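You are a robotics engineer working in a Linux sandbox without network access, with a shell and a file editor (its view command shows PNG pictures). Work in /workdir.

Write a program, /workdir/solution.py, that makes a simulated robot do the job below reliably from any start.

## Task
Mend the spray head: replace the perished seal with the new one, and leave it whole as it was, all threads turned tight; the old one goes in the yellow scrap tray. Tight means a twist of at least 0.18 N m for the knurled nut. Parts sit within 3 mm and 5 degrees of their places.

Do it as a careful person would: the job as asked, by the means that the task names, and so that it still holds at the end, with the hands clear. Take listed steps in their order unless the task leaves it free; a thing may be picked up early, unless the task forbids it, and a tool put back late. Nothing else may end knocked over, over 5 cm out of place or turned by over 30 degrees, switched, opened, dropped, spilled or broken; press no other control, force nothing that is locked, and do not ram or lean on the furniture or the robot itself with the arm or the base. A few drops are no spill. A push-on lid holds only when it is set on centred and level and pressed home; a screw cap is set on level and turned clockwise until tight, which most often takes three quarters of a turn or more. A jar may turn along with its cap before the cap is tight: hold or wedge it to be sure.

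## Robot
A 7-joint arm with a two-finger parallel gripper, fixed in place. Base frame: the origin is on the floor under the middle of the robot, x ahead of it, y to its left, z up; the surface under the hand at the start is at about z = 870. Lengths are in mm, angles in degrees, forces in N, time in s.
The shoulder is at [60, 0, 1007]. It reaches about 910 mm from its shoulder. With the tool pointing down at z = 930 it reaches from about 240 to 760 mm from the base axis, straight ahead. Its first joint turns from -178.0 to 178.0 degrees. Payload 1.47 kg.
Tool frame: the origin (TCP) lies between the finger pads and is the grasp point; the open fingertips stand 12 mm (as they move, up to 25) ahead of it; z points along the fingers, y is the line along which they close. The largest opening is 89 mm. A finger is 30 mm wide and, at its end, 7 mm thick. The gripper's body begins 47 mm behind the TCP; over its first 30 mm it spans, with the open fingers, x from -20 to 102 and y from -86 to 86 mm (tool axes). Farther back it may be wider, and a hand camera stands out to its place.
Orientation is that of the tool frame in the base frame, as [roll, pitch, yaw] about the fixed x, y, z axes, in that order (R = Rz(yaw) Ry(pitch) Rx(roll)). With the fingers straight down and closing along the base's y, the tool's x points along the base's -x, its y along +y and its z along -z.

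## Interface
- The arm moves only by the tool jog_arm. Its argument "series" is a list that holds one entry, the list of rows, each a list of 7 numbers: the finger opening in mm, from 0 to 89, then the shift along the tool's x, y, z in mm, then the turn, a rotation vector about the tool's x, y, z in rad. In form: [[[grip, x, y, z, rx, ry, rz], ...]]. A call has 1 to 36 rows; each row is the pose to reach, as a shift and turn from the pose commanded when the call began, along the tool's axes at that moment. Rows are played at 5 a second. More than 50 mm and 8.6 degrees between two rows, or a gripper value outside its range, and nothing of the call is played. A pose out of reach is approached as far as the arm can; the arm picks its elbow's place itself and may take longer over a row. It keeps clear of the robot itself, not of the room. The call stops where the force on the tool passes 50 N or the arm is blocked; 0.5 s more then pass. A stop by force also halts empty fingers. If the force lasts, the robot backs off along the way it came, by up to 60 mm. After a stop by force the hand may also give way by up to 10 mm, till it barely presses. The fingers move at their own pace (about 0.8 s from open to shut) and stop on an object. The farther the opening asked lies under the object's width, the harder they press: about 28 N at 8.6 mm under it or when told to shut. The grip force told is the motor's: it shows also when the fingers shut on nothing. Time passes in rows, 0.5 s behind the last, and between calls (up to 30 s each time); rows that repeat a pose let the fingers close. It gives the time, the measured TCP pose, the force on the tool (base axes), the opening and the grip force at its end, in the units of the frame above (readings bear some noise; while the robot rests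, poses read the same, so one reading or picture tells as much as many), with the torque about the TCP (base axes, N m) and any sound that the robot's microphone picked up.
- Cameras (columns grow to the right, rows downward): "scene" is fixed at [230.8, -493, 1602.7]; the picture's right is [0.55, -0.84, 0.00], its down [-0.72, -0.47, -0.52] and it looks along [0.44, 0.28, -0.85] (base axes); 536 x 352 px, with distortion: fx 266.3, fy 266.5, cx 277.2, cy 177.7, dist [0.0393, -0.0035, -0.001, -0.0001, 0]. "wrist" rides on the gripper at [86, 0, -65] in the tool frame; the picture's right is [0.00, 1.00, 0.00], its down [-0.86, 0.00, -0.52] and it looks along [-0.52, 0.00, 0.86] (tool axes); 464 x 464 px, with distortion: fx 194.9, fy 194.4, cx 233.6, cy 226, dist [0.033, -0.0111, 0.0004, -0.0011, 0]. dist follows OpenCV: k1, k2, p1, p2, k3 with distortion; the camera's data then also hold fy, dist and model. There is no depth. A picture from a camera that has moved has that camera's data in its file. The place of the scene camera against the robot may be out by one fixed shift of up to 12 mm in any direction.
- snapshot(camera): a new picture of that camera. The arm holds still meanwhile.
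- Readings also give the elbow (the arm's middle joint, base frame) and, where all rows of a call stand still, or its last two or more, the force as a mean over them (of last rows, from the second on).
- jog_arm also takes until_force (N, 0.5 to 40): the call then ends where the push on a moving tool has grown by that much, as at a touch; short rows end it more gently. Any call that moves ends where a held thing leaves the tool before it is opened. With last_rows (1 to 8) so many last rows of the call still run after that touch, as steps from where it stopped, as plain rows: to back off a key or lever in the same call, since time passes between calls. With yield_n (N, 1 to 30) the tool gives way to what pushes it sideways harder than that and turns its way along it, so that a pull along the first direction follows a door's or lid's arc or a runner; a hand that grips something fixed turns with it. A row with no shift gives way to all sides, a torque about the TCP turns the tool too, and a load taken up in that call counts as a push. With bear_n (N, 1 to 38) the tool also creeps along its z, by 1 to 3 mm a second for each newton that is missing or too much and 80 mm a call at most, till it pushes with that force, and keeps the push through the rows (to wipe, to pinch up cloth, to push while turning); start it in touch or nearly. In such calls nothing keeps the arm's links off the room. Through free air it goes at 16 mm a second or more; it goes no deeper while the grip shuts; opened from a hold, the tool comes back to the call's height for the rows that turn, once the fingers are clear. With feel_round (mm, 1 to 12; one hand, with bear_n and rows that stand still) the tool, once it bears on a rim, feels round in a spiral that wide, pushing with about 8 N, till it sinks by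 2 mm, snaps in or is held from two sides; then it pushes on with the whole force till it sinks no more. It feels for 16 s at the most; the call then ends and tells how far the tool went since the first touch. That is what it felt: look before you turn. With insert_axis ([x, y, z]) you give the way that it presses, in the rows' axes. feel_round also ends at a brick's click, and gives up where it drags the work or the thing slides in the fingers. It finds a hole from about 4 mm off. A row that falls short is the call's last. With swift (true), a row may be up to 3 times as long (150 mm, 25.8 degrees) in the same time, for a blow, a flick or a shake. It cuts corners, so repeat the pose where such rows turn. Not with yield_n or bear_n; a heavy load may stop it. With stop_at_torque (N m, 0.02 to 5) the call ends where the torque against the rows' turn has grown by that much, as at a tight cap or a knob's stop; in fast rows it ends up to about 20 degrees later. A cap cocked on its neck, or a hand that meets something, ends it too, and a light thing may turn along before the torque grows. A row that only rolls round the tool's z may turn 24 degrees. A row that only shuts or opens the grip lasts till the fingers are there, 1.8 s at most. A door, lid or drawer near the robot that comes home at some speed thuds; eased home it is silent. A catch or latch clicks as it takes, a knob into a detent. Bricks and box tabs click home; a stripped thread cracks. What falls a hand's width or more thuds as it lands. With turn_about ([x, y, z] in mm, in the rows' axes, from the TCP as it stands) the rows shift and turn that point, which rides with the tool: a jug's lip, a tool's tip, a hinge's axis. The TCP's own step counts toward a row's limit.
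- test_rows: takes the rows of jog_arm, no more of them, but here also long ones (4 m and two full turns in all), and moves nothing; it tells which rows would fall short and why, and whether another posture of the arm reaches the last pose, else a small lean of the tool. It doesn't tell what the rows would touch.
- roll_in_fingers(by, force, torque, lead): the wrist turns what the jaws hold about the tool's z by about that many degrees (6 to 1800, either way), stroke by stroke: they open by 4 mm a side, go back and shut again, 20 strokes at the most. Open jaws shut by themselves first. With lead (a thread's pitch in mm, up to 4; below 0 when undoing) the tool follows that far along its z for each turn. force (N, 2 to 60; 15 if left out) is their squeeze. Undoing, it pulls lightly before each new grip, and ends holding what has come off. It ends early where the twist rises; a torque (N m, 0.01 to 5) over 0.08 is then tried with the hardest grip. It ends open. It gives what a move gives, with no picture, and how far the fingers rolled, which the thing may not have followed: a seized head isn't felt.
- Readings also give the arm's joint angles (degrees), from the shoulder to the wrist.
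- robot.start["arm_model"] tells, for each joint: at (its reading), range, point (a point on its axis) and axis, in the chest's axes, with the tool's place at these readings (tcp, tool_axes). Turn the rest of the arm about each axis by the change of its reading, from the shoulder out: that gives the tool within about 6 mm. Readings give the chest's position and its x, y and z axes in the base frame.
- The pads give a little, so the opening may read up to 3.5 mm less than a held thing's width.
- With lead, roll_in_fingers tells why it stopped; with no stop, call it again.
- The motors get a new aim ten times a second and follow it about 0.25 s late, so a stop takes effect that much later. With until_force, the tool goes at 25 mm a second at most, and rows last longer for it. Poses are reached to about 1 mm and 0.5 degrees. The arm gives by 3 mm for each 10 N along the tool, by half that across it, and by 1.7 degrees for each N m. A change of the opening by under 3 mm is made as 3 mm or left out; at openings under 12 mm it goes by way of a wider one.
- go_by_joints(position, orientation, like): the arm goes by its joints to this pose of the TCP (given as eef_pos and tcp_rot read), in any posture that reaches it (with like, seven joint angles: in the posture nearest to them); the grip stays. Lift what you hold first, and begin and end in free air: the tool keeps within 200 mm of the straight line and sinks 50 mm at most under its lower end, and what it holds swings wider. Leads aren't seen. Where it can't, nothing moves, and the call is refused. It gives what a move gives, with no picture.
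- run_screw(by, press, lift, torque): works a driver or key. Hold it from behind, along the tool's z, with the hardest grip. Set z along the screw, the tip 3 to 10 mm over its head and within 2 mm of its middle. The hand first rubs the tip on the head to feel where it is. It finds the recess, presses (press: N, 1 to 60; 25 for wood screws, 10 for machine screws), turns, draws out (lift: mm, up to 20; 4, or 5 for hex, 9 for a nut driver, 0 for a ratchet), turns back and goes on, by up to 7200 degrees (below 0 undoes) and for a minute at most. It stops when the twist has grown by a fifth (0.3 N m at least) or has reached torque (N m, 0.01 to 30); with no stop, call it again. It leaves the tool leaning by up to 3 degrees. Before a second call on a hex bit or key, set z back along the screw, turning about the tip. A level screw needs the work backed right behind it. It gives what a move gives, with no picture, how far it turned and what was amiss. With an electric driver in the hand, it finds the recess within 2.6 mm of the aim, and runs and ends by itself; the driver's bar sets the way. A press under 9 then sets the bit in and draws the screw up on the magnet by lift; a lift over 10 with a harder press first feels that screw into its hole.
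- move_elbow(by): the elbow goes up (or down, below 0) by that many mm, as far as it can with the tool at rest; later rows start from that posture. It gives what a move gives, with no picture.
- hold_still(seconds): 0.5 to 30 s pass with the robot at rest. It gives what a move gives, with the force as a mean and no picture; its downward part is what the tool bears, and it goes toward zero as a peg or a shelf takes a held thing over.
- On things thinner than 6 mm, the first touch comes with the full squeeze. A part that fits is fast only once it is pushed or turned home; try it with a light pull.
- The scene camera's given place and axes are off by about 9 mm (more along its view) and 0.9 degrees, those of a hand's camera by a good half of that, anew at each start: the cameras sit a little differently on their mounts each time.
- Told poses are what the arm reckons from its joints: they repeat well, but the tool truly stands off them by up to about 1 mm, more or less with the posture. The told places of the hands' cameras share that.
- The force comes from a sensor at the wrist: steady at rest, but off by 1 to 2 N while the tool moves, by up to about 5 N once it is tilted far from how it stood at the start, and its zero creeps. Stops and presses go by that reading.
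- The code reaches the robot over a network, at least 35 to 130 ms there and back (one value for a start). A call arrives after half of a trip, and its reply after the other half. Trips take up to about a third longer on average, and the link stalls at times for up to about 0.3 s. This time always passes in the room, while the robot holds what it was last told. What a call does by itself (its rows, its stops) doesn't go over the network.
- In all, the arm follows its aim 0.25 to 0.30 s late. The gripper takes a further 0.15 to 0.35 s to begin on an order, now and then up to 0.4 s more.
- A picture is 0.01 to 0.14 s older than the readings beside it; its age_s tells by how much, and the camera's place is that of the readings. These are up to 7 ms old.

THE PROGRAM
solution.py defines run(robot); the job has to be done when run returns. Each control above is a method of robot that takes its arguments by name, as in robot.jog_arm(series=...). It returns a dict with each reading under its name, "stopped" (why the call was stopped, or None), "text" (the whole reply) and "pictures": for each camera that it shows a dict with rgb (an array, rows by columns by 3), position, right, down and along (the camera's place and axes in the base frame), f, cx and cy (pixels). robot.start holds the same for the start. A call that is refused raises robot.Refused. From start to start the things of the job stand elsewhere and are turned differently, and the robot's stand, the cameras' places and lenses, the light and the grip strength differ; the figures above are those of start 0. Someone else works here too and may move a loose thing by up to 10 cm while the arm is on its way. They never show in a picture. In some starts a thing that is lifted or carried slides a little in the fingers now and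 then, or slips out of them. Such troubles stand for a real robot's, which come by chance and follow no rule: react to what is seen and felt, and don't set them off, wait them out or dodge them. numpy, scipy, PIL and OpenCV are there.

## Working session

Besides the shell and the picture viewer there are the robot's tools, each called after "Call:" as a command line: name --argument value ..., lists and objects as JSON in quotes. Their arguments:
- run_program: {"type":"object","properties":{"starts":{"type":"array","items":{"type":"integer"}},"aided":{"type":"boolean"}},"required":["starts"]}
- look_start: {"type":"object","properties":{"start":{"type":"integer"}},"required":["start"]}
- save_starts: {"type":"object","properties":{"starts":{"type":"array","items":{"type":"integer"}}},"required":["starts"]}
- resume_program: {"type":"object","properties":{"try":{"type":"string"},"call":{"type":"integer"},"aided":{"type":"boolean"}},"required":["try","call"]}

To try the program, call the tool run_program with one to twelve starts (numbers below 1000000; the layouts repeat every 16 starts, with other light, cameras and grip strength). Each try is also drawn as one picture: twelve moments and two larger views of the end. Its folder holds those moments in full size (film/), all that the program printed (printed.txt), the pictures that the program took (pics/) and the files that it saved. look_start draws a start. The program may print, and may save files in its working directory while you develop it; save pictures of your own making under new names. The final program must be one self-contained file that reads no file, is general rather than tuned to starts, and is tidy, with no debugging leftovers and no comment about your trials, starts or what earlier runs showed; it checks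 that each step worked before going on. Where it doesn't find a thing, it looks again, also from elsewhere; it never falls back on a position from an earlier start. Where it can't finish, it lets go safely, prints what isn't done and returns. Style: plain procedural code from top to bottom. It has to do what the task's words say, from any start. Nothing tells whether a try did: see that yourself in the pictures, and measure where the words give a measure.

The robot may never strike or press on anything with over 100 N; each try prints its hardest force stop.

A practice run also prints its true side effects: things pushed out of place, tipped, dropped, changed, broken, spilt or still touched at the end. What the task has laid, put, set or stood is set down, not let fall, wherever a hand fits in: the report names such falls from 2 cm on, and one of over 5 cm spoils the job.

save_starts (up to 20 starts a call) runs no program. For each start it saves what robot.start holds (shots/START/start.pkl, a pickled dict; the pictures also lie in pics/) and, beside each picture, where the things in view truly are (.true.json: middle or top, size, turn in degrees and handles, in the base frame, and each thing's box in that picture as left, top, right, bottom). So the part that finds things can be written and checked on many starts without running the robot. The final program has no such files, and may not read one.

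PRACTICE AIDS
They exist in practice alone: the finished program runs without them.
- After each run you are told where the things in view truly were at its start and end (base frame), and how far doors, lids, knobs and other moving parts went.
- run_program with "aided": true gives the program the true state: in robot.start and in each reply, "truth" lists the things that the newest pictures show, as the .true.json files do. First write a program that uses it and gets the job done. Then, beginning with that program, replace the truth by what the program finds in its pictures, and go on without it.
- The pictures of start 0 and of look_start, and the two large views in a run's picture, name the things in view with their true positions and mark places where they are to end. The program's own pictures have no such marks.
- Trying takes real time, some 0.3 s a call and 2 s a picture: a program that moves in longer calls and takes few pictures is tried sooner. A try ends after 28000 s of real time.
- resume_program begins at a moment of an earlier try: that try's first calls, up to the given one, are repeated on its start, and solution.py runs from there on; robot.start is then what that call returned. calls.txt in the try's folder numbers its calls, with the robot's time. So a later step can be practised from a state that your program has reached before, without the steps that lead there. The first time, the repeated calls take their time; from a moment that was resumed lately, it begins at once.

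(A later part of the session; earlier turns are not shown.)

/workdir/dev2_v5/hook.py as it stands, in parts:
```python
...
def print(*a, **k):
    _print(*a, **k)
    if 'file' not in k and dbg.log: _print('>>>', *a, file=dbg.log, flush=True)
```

```bash
cd /workdir/dev2; sed -n 470,929p d_task.py
```

```text
        rise(hover - S.place[2])
        raise missed(name, 'does not come away')
    note_head(S.head, S.head_axes)


def pull_up(height):
    """Lifts the held part to this height, with a few light pulls if it sticks; tells whether it came."""
    for _ in range(5):
        if not glide(at_height(S.place, height), pace=4.5, until_force=5):
            return True
        if S.reading['ft_force'][2] < -4:
            break
    return False


def close_on(name, top, grip):
    """Shuts the fingers on a part; if they do not find it between them, they open again."""
    set_gap(grip.squeeze)
    if abs(S.reading['finger_gap'] - grip.width) > grip.play or not gripping():
        set_gap(grip.open)
        return False
    place, axes = measured()
    S.held, S.grip, S.lean, S.hold = name, grip, S.stance[1], axes.T @ (top - place)
    S.hold[1] = -grip.offset
    S.stack.discard(name)
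    S.solids.pop(name, None)
    return True


def let_go(gap=None):
    name, top = S.held, held_top()
    S.held = None
    set_gap(gap or S.grip.release)
    return name, top


def see_held(view):
    """Measures how the part lies in the fingers; the wider parts show their height and lean as well."""
    name, near = S.held, held_top()
    wide = THINGS[name].radius > 18
    score, top, axes = match(view, name, near, 8)
    top, axes, agree = refine(view, name, top, axes, 3 * wide, 5 * wide, reaches=(2, 2, 1.5, 1.5))
    place, hand = measured()
    note('held', name, score, agree, hand.T @ (top - near), 'free', agree, hand.T @ (top - near), np.degrees(hand.T @ axes[:, 2])[:2])  #D
    if score > 0.3 and agree > 0.45:
        S.hold = hand.T @ (top - place)


def lower_onto(top, slack=4):
    """Lowers the held part toward top until it touches; returns how far above top it ended."""
    gentle = 0.7 if 'seal' in S.held else 1.0
    goal = carry_place(top)
    if S.place[2] - goal[2] < 5 or not glide(goal + 3 * UP, pace=4, until_force=3):
        glide(goal - slack * UP, pace=gentle, until_force=3)
    return held_top()[2] - top[2]


def free_spot(name, grip, lean=0):
    """The top of a part as it would stand on the best bare spot of the bench before the board."""
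    along = np.cross(UP, S.out)
    middle = at_height((S.head + S.peg) / 2, S.table)
    middle += S.out * ((S.peg - middle) @ S.out)
    points = np.array([middle + a * along + b * S.out for a in range(-200, 201, 20) for b in range(160, 261, 20)])
    points = [p for p in points[distances(points + 2 * UP, (name, 'board')) > 58]
              if all(apart(p, q) > 30 for q in S.shunned)]
    upturned = name in S.fallen and S.fallen[name].upturned
    for point in sorted(points, key=lambda p: apart(p, S.head) + 2000 * max(clutter(p) - 0.02, 0)):
        top = point + THINGS[name].height * UP
        if apart(point, SHOULDER) > 270 and best_stance(task_at(name, top, grip, False), lean)[2] > 8:
            if not upturned or swing_heading(name, top, 4) is not None:
                return top
    raise GiveUp(f'there is no free spot for the {name}')


def clutter(point):
    """The sharpest edge about this point of the bench, as the overview that shows the least has it."""
    key = tuple(np.round(point[:2] / 10))
    if key not in S.clutter:
        sharpest = []
        for view in S.overviews:
            if plan(view, 'open', point, 18, 2.5).min() > 0:
                shade = cv2.GaussianBlur(np.log(plan(view, 'level', point, 18, 2.5)), (0, 0), 1)
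                sharpest.append(np.hypot(*np.gradient(shade)).max())
        S.clutter[key] = min(sharpest, default=0.05)
    return S.clutter[key]


def at_spot(name, grip):
    return task_at(name, free_spot(name, grip), grip, False)


def at_tray(name, grip):
    places, _, skip = task_at(name, S.tray - 6 * UP, grip, False)
    return places, 37.5, skip


def at_head(name, grip):
    return task_at(name, seated(name), grip, True)


def carry(task, top, on_head):
    """Brings the held part over top, level and ready to be lowered."""
    _, stance, free = best_stance(task, S.lean)
    if free < -4:
        raise Retry(f'there is no room for the hand as it holds the {S.held}')
    travel(top + headroom(S.held, top, on_head) * UP - tool_axes(stance) @ S.hold, stance)


def park():
    """Stands the held part on the bench."""
    name = S.held
    top = free_spot(name, S.grip, S.lean)
    try:
        carry(task_at(name, top, S.grip, False), top, False)
    except NoWay:
        S.shunned.append(top)
        raise
    lower_onto(top)
    note_part(name, at_height(let_go()[1], top[2]))
    S.lost.add(name)
    rise(headroom(name, top, False))
    seen = None if name in S.fallen else see_part(look(), name, S.tops[name], 12)
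    if seen is not None:
        note_part(name, seen)
        S.lost.discard(name)


def scrap():
    """Lays the held seal in the scrap tray."""
    name = S.held
    for _ in range(4):
        aim = S.tray
        carry(at_tray(name, S.grip), aim - 6 * UP, False)
        view = look()
        top, axes, agree = refine(view, 'tray', *match(view, 'tray', aim, 15)[1:], rise=3, tilt=3)
        note('tray', agree, top - S.tray)  #D
        if agree < 0.45:
            find_tray()
        else:
            note_tray(top, axes)
            if apart(aim, top) < 6:
                break
    else:
        raise Retry('the scrap tray does not stay in its place')
    glide(at_height(carry_place(S.tray), S.place[2]))
    lower_onto(S.tray - 6 * UP, 10)
    S.tops[name] = at_height(let_go(37.5)[1], S.tray[2] - 6)
    rise(28)
    if see_part(look(), name, S.tops[name], 15) is None:
        S.lost.add(name)


def find_way_in(name):
    """Dabs the held part down round the head's axis until it slides on."""
    part = THINGS[name]
    grid = np.dstack(np.meshgrid(np.arange(-3.5, 3.6, 0.25), np.arange(-3.5, 3.6, 0.25), [0.0]))
    grid = grid.reshape(29, 29, 3)
    chance = np.exp(-(grid ** 2).sum(-1) / (2 * 0.9 ** 2))
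    mouth = S.head + (part.entry + part.height) * UP
    drift = np.zeros(3)
    for _ in range(16):
        offset = grid.reshape(-1, 3)[cv2.GaussianBlur(chance, (0, 0), 1.5).argmax()]
        for _ in range(3):
            glide(carry_place(mouth + offset - drift + 2.5 * UP), pace=4, until_force=4)
            miss = at_height(held_top() - mouth - offset, 0)
            drift += 0.7 * miss
            if np.linalg.norm(miss) < 0.35:
                break
        glide(carry_place(mouth + offset - drift - 4 * UP), pace=0.7, until_force=3)
        ended = held_top() - mouth
        note('dab', name, offset, ended, drift)  #D
        if ended[2] < -2.5:
            return True
        chance *= 1 - 0.85 * np.exp(-(((grid - at_height(ended, 0)) ** 2).sum(-1) / 0.7 ** 2) ** 2)
    return False


def fit():
    """Puts the held part on the head."""
    name = S.held
    for _ in range(4):
        aim = seated(name)
        carry(at_head(name, S.grip), aim, True)
        view = look()
        if not see_head(view):
            find_head()
        elif apart(aim, S.head) < 5:
            break
    else:
        raise Retry('the spray head does not stay in its place')
    see_held(view)
    hover = S.place[2]
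    if not find_way_in(name) or not slide_home(name):
        rise(hover - S.place[2])
        raise Retry(f'the {name} does not go on')
    let_go()
    S.stack.add(name)
    rise(hover - S.place[2])
    view = look()
    if not see_head(view):
        find_head()
    elif name != 'nut':
        seen = see_part(view, name, seated(name), 8)
        if seen is None or apart(seen, S.head) > 2.2:
            S.stack.discard(name)
            S.lost.add(name)


def slide_home(name):
    """Lowers the part that has found its way in; tells whether it went all the way."""
    height = seated(name)[2] + S.grip.short
    for _ in range(4):
        off = lower_onto(at_height(held_top(), height), 0 if S.grip.short else 4)
        note('fitted off', name, off)  #D
        if off < 1.5:
            return True
    return False


def swing_heading(name, top, least):
    """The roomiest heading at which the hand can swing far back and forth at a part on the table, or None."""
    place, gap = at_height(top, S.table + 25), 2 * THINGS[name].radius + 13
    free = {heading: min(room(place, (heading, lean), gap, (name,), over_table=-10) for lean in (BACK, 0, FORTH))
            for heading in headings(top)}
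    for heading in sorted(free, key=free.get, reverse=True)[:10]:
        poses = [(place + 100 * UP, (heading, 0)), (place, (heading, BACK)), (place, (heading, FORTH))]
        if free[heading] > least and in_reach(poses):
            return heading
    return None


def turn_over(name, heading):
    """Turns a part over where it lies: a quarter turn onto its rim, a new grip, and another quarter."""
    part, grip, axes = THINGS[name], grip_of(name), tool_axes((heading, BACK))
    middle = at_height(S.tops[name], S.table + part.height / 2)
    S.lost.add(name)
    for toward, rest in ((-UP, part.radius), (compass(heading), part.height / 2)):
        at_tips = middle + toward * part.height / 4
        corner = at_tips - axes[:, 0] * (at_tips[2] - S.table - 1.5) / axes[2, 0]
        low = corner - axes @ [-15, 0, fingertip(grip.width)]
        if toward[2]:
            travel(low + 45 * UP, (heading, BACK), grip.open)
        else:
            glide(low + 5 * UP, (heading, BACK))
        met = glide(low, pace=3, until_force=4)
        if met and S.place[2] > low[2] + 3 or not close_on(name, middle, grip):
            rise(60)
            raise missed(name, 'was not caught')
        S.lean = FORTH
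        rise(25)
        glide(at_height(middle, S.table + part.radius + 18) - tool_axes((heading, FORTH)) @ S.hold, (heading, FORTH))
        lower_onto(at_height(middle, S.table + rest))
        middle = at_height(let_go(grip.width + 6)[1], S.table + rest)
    note_part(name, at_height(middle, S.table + part.height))
    rise(45)


def set_right(name):
    """Turns over a fallen part if there is room for that; any other is stood on a bare spot first."""
    lie, top, grip = S.fallen[name], S.tops[name], grip_of(name)
    if lie.upturned and lie.on_table:
        heading = swing_heading(name, top, 1)
        if heading is not None:
            return turn_over(name, heading)
        S.shunned.append(top)
    here = task_at(name, top, grip, bool(top[2] > S.table + THINGS[name].seat))
    stance = plan_move(here, at_spot(name, grip), lie.axis, (1, -1))
    travel(here[0](stance)[1], stance, grip.open)
    take(name, grip)
    S.lean = np.clip(S.lean - np.degrees(np.arcsin(lie.axis @ compass(stance[0]))), -30, 30)
    park()


def arrived(name, deliver):
    if deliver is fit:
        return name in S.stack
    if deliver is scrap:
        return apart(S.tops[name], S.tray) < 35
    return name not in S.fallen and S.tops[name][2] < S.table + THINGS[name].height + 3


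def shift(name, target, deliver):
    """Picks a part and delivers it, as often as it takes."""
    stage(name, deliver.__name__)  #D
    for _ in range(14):
        try:
            if S.held:
                park()
            if name in S.lost:
                find_part(name)
            if arrived(name, deliver):
                return
            if name in S.fallen:
                set_right(name)
            else:
                pick(name, target)
                deliver()
        except Retry as trouble:
            print(f'{trouble}; trying again')
    raise GiveUp(f'the {name} could not be put in its place')


# ---------------------------------------------------------------- the nut

def nut_place(stance, press=0.0):
    """The TCP place that holds the nut, wherever it stands on its thread."""
    return grip_place('nut', S.head + (NUT_TOP - press) * UP, stance, grip_of('nut'))


def swing(gap, heading, press, pace):
    """Steps that turn the hand about the head's axis, from its stance to this heading."""
    first, lean = stance_now()[0], S.stance[1]
    count = int(abs(heading - first) / (min(pace, 8) if lean else pace)) + 1
    S.stance = np.array([heading, lean])
    return [(gap, nut_place((h, lean), press), tool_axes((h, lean))) for h in np.linspace(first, heading, count + 1)]


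def reach_nut():
    """Lowers the open fingers round the nut; returns the headings between which they can turn it."""
    for _ in range(4):
        aim = S.head
        low, high, lean = widest_swing(lambda s: [nut_place(s), nut_place(s, -25)], 36)
        note('swing', low, high, lean)  #D
        if high - low < 12:
            raise GiveUp('there is no room to turn the nut')
        stance = (min(low, high, key=astray), lean)
        travel(nut_place(stance, -25), stance, 36)
        if not see_head(look()):
            find_head()
        elif apart(aim, S.head) < 5:
            glide(nut_place(stance, -25))
            if not glide(nut_place(stance), pace=4, until_force=4):
                return low, high
            glide(nut_place(stance, -25))
    raise Retry('the fingers do not get round the nut')


def leave_nut():
    set_gap(36)
    rise(25)


def regrip(heading):
    """Lets go of the nut and grips it anew at this heading."""
    steps = [(34, S.place, S.axes)] + swing(34, heading, 0, 23)
    jog(steps + [steps[-1], (THINGS['nut'].squeeze, *steps[-1][1:])])
    if not 24 < S.reading['finger_gap'] < 29:
        leave_nut()
        raise Retry('the nut is not between the fingers')


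def unscrew():
    """Undoes the nut until a light pull finds it free."""
    low, high = reach_nut()
    while S.undone < THREAD + 4:
        regrip(low)
        jog(swing(S.gap, high, 0, 23))
        S.undone += (high - low) / 360
        if S.undone > THREAD + 0.1:
            held_back = glide(S.place + 3 * UP, pace=0.6, until_force=2.5)
            glide(nut_place(S.stance), pace=1.5)
            if not held_back:
                S.undone = THREAD
                return leave_nut()
    leave_nut()
    raise GiveUp('the nut does not come off')


def screw_down():
    """Runs the nut down its thread, the last part in short steps, until it is tight."""
    low, high = reach_nut()
    regrip(high)
    while S.reading['wrist_torque'][2] < TIGHT:
        if S.undone < -4:
            leave_nut()
            raise GiveUp('the nut does not get tight')
        if S.stance[0] - low < 2:
            regrip(high)
        heading = S.stance[0]
        if S.undone > (heading - low) / 360 + 0.1:
            jog(swing(S.gap, low, 1.2, 23), stop_at_torque=TIGHT)
        else:
            jog(swing(S.gap, max(heading - 8, low), 2, 8))
        S.stance[0] = stance_now()[0]
        S.undone -= (heading - S.stance[0]) / 360
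    note('tight', S.undone, S.reading['wrist_torque'])  #D
    leave_nut()
    if abs(touch_nut() - S.table - NUT_TOP) > 1.5:
        raise GiveUp('the nut is tight but stands too high')


# ---------------------------------------------------------------- the job

def persist(step):
    stage(step.__name__)  #D
    for _ in range(5):
        try:
            return step()
        except Retry as trouble:
            print(f'{trouble}; trying again')
    raise GiveUp(f'{step.__name__} kept failing')


def withdraw():
    """Sets down whatever is held and takes the hand away from the work."""
    troubles = (Retry, GiveUp, S.robot.Refused)
    with suppress(*troubles):
        if S.held:
            park()
    with suppress(*troubles):
        if S.held:
            glide(at_height(S.place, S.table + fingertip(S.gap)), pace=2, until_force=3)
    with suppress(*troubles):
        if S.held:
            let_go()
        elif gripping():
            set_gap(36)
    with suppress(*troubles):
        glide(at_height(S.place, max(S.place[2], S.table + NUT_TOP + 45)), pace=5, until_force=8)
    with suppress(*troubles):
        glide(at_height(S.place + 110 * S.out, max(S.place[2], S.table + 190)))


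def begin(robot):
    """Sets up what is known before anything has been seen."""
    vars(S).clear()
    S.robot, S.reading = robot, robot.start
    S.place, S.axes = measured()                # the pose that the arm was last told
    S.stance, S.gap = stance_now(), 89
    S.side = 1 if robot.start['joint angles'][6] > 0 else -1    # which way the wrist is wound
    S.mount, S.calibrated = np.zeros(6), False  # the camera's shift and turn on its mount
    S.table, S.out = TABLE, compass(180)        # out: the direction in which the cabinet faces
    S.solids, S.clutter = {}, {}                # obstacles, and how bare the spots of the bench look
    S.tops, S.held = {}, None                   # the middle of each part's top, and the part in the fingers
    S.lost, S.fallen = set(), {}                # parts to be looked for, and parts to be set right
    S.shunned = []                              # places where a part was not to be had or put
    S.stack = {'old seal', *COVERS}             # the parts that sit on the head
    S.undone = 0.0                              # turns by which the nut is undone


def run(robot):
    begin(robot)
    to_do = ['scrap the old seal', *(f'fit the {name}' for name in ('new seal', *COVERS)), 'tighten the nut']
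    try:
        persist(survey)
        persist(pick_side)
        persist(calibrate)
        persist(unscrew)
        for name in reversed(COVERS):
            shift(name, at_spot, park)
        shift('old seal', at_tray, scrap)
        to_do.pop(0)
        for name in ('new seal', *COVERS):
            shift(name, at_head, fit)
            to_do.pop(0)
        persist(screw_down)
        print('The spray head is mended.')
    except (GiveUp, Retry, robot.Refused) as trouble:
        print(f'Stopped: {trouble}. Not done: {", ".join(to_do)}.')
    withdraw()
```

```bash
cd /workdir/runs/044_start982410; ls; ls pics | grep png | tail -20; python3 - <<'E'
from PIL import Image
import glob
fs=sorted(glob.glob('pics/*_wrist.png'))[-17:-5]
print(fs)
im=Image.new('RGB',(464*4,464*3))
for k,f in enumerate(fs):
    im.paste(Image.open(f),(464*(k%4),464*(k//4)))
im.save('/tmp/m.png')
E
```

```text
calls.txt
film
film.png
pics
printed.txt
solution.py
202_wrist.png
210_wrist.png
213_wrist.png
220_wrist.png
228_wrist.png
233_wrist.png
239_wrist.png
241_wrist.png
244_wrist.png
246_wrist.png
248_wrist.png
251_wrist.png
253_wrist.png
255_wrist.png
257_wrist.png
259_wrist.png
261_wrist.png
264_wrist.png
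266_wrist.png
268_wrist.png
['pics/220_wrist.png', 'pics/228_wrist.png', 'pics/233_wrist.png', 'pics/239_wrist.png', 'pics/241_wrist.png', 'pics/244_wrist.png', 'pics/246_wrist.png', 'pics/248_wrist.png', 'pics/251_wrist.png', 'pics/253_wrist.png', 'pics/255_wrist.png', 'pics/257_wrist.png']
```

View /tmp/m.png

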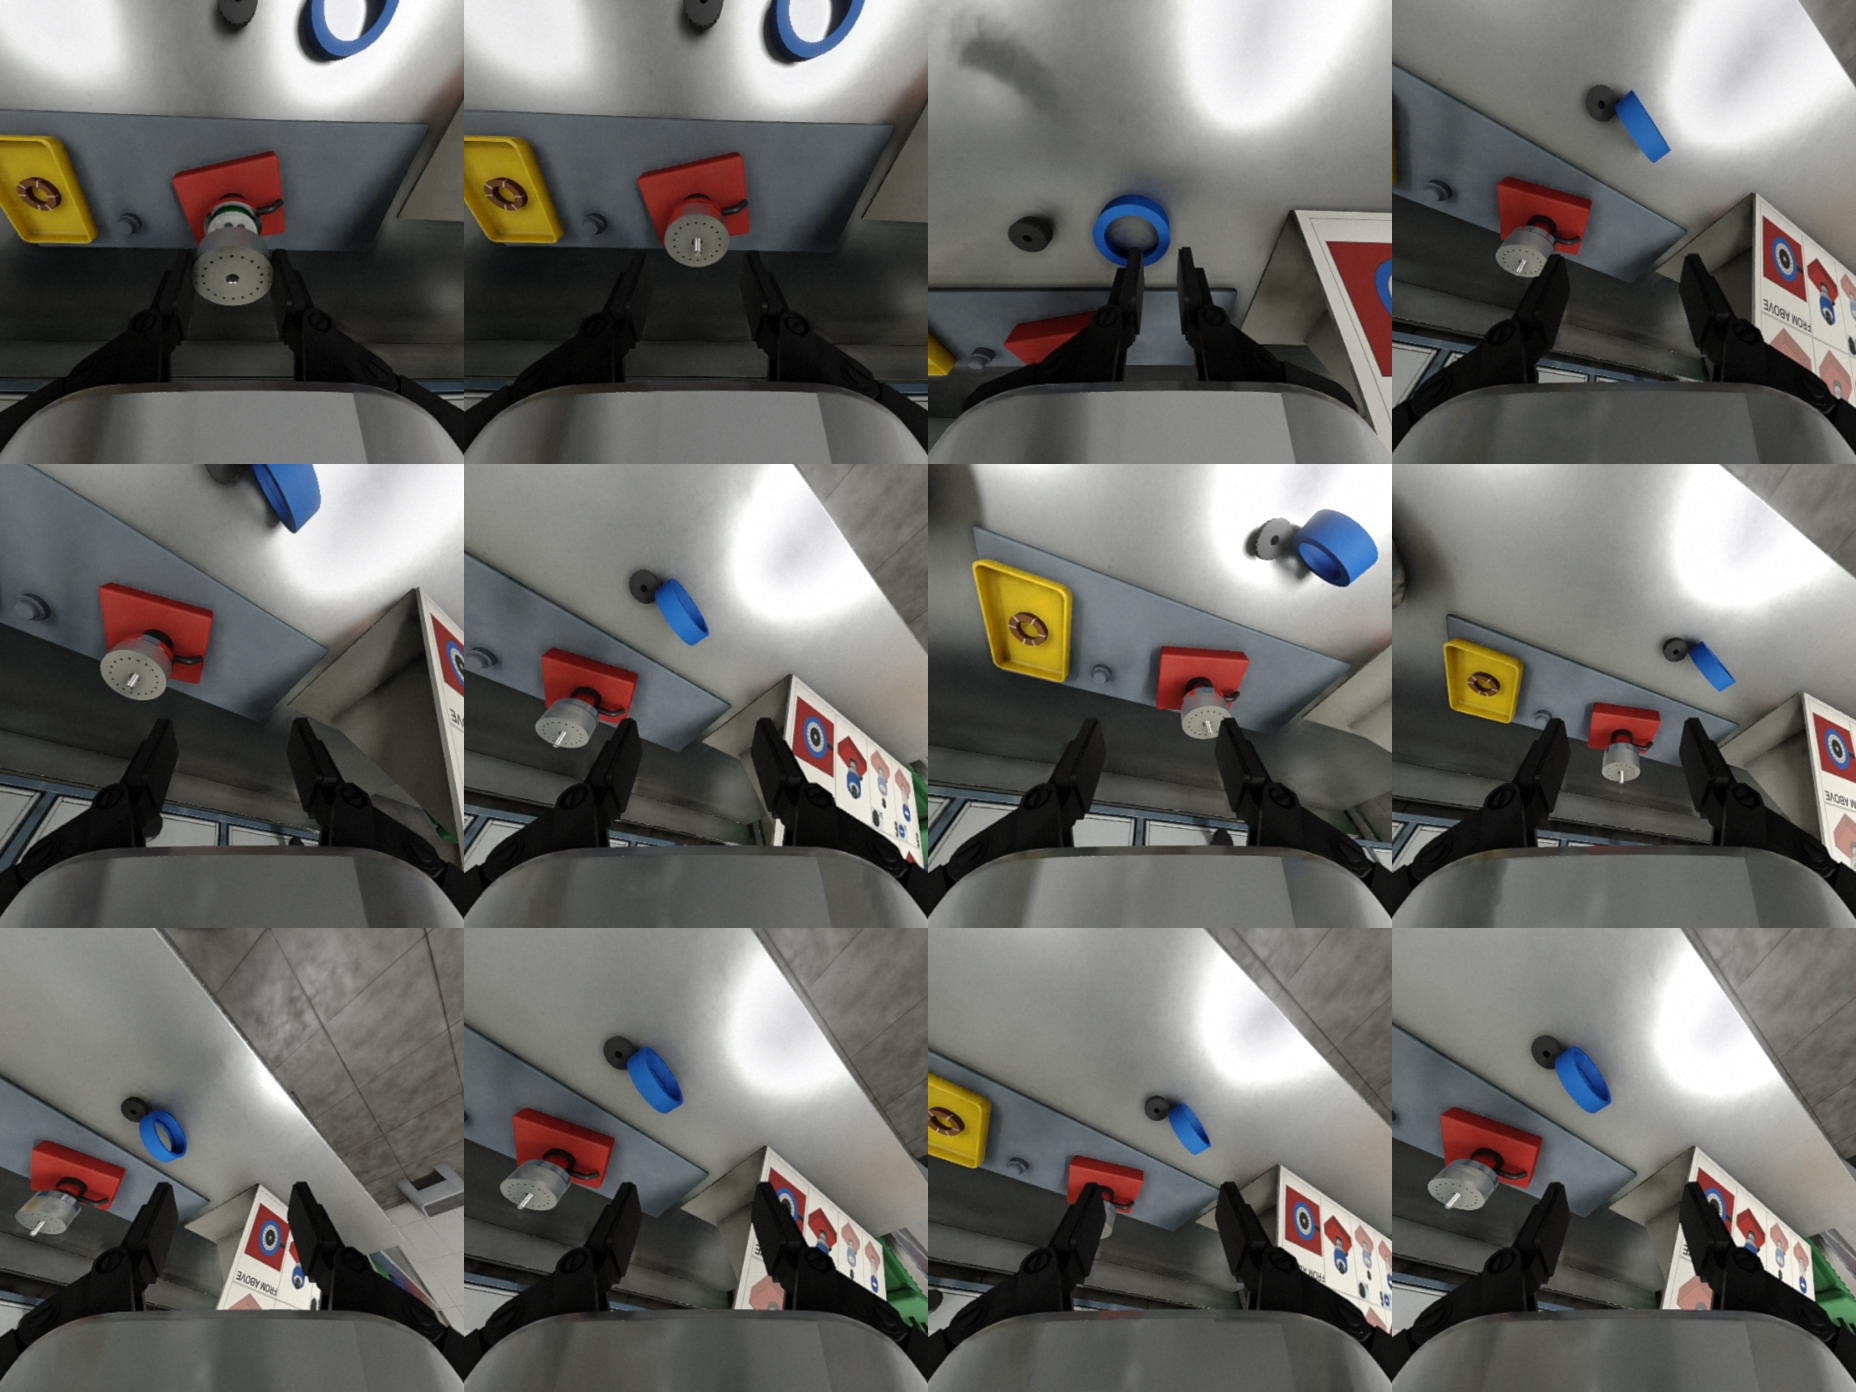

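```bash
cd /workdir/dev2; cat x_r1.py x_r4.py lg off.py; ls ../runs/043_start2067 | grep -v '^x_' | tr '\n' ' '; for r in ../runs/043_*; do echo $r $(grep '=====' $r/log.txt | sed -n '5,11p' | awk '{print $2 $3 $NF}' | tr '\n' ' '); done; nproc
```

```text
def _run(robot):
    restore(robot, '023_start107', 135)
    note_head(S.head, S.head_axes); map_bench([])
    dbg.rnd = _rd.Random(1); dbg.drops = {'disc': 1, 'plate': 1, 'ring': 1, 'nut': 1}
    try:
        for name in ('disc', 'plate', 'ring', 'nut'):
            shift(name, at_head, fit)
    except (GiveUp, Retry) as e:
        print('Not done', e)
    withdraw()
# resume rig: CASES maps the tool position at the resumed call to (run, checkpoint, lost part, jobs)
CASES = {
 (595, -307): ('032_start109', 155, 'new seal', [('new seal', at_head, fit)]),
 (425, -440): ('032_start211', 145, 'old seal', [('old seal', at_tray, scrap)]),
 (474, 47): ('032_start104', 123, None, [('old seal', at_tray, scrap)]),
}
def _run(robot):
    p = robot.start['eef_pos']
    run_dir, ck, lost, jobs = CASES[min(CASES, key=lambda k: apart(k, p))]
    restore(robot, run_dir, ck)
    S.place, S.axes = measured(); S.stance = stance_now(); S.gap = round(S.reading['finger_gap'])
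    if lost:
        S.lost.add(lost); S.stack.discard(lost); S.tops[lost] = at_height(S.place, 880); S.solids.pop(lost, None)
    note_head(S.head, S.head_axes); map_bench([])
    try:
        for job in jobs: shift(*job)
    except (GiveUp, Retry) as e:
        print('Not done', e)
    withdraw()
#!/bin/bash
sed -E "s/ e \[[^]]*\] \[[^]]*\]//; s/ J \[[^]]*\]//; s/\{'(stop|out of).*//" | cut -c1-${1:-170}
import pickle,time,glob,sys
exec(open('/workdir/dev2/a_head.py').read()); exec(open('/workdir/dev2/b_vision.py').read())
np.set_printoptions(suppress=True,precision=2,linewidth=200)
dbg=SimpleNamespace()
def keep(p): pass
def measured(): return np.array(S.reading['eef_pos'],float),Rotation.from_euler('xyz',S.reading['tcp_rot'],degrees=True).as_matrix()
class FR:
    def snapshot(s,camera): return {'pictures':{'wrist':s.d}}
S.calibrated=True; S.robot=FR(); S.mount=np.zeros(6); S.table=870.
def load(f):
    d=pickle.load(open(f,'rb')); S.robot.d=d; S.reading=dict(eef_pos=d['eef_pos'],tcp_rot=d['tcp_rot'],finger_gap=d['gap'])
    v=look(); t=d.get('truth') or {}; v.truth=t if isinstance(t,dict) else {x['name']:x for x in t}; v.pose=measured(); v.d=d
    return v
def draw(v,items,sc=2,crop=None):
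    im=cv2.resize(np.ascontiguousarray(v.rgb),None,fx=sc,fy=sc,interpolation=cv2.INTER_CUBIC)
    m=cv2.resize((v.maps['open']>0).astype(np.uint8),None,fx=sc,fy=sc); im[cv2.morphologyEx(m,cv2.MORPH_GRADIENT,np.ones((2,2)))>0]=(0,255,255)
    for name,top,ax in items:
        for u in project(v,outline(v,name,top,ax)[0]): cv2.circle(im,tuple(np.rint((u+.5)*sc-.5).astype(int).tolist()),1,(255,0,255),-1)
    if crop: im=im[crop[1]*sc:crop[3]*sc,crop[0]*sc:crop[2]*sc]
    return im
def sheet(ims,cols,out='a'):
    ims=list(ims)
    while len(ims)%cols: ims.append(ims[0]*0)
    cv2.imwrite(f'/workdir/view/{out}.png',np.vstack([np.hstack(ims[i:i+cols]) for i in range(0,len(ims),cols)])[...,::-1])
calls.txt ck_0.pkl ck_10.pkl ck_102.pkl ck_115.pkl ck_128.pkl ck_144.pkl ck_160.pkl ck_178.pkl ck_194.pkl ck_215.pkl ck_232.pkl ck_26.pkl ck_77.pkl ck_89.pkl ck_views.pkl film film.png log.txt pics printed.txt solution.py ../runs/043_start2009 nutpark75 ringpark87 platepark100 discpark115 oldseal127 newseal143 discfit158
../runs/043_start2021 nutpark81 ringpark93 platepark106 discpark119 oldseal132 newseal149 discfit164
../runs/043_start2030 nutpark88 ringpark100 platepark112 discpark125 oldseal139 newseal156 discfit173
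../runs/043_start2031 nutpark74 ringpark86 platepark99 discpark112 oldseal125 newseal141 discfit156
../runs/043_start2038 nutpark73 ringpark85 platepark98 discpark111 oldseal124 newseal140 discfit180
../runs/043_start2039 nutpark73 ringpark85 platepark98 discpark111 oldseal124 newseal140 discfit157
../runs/043_start2043 nutpark74 ringpark86 platepark99 discpark112 oldseal125 newseal141 discfit158
../runs/043_start2053 nutpark82 ringpark95 platepark108 discpark121 oldseal134 newseal150 discfit166
../runs/043_start2067 nutpark77 ringpark89 platepark102 discpark115 oldseal128 newseal144 discfit160
../runs/043_start2085 nutpark81 ringpark94 platepark107 discpark120 oldseal133 newseal150 discfit164
2
```

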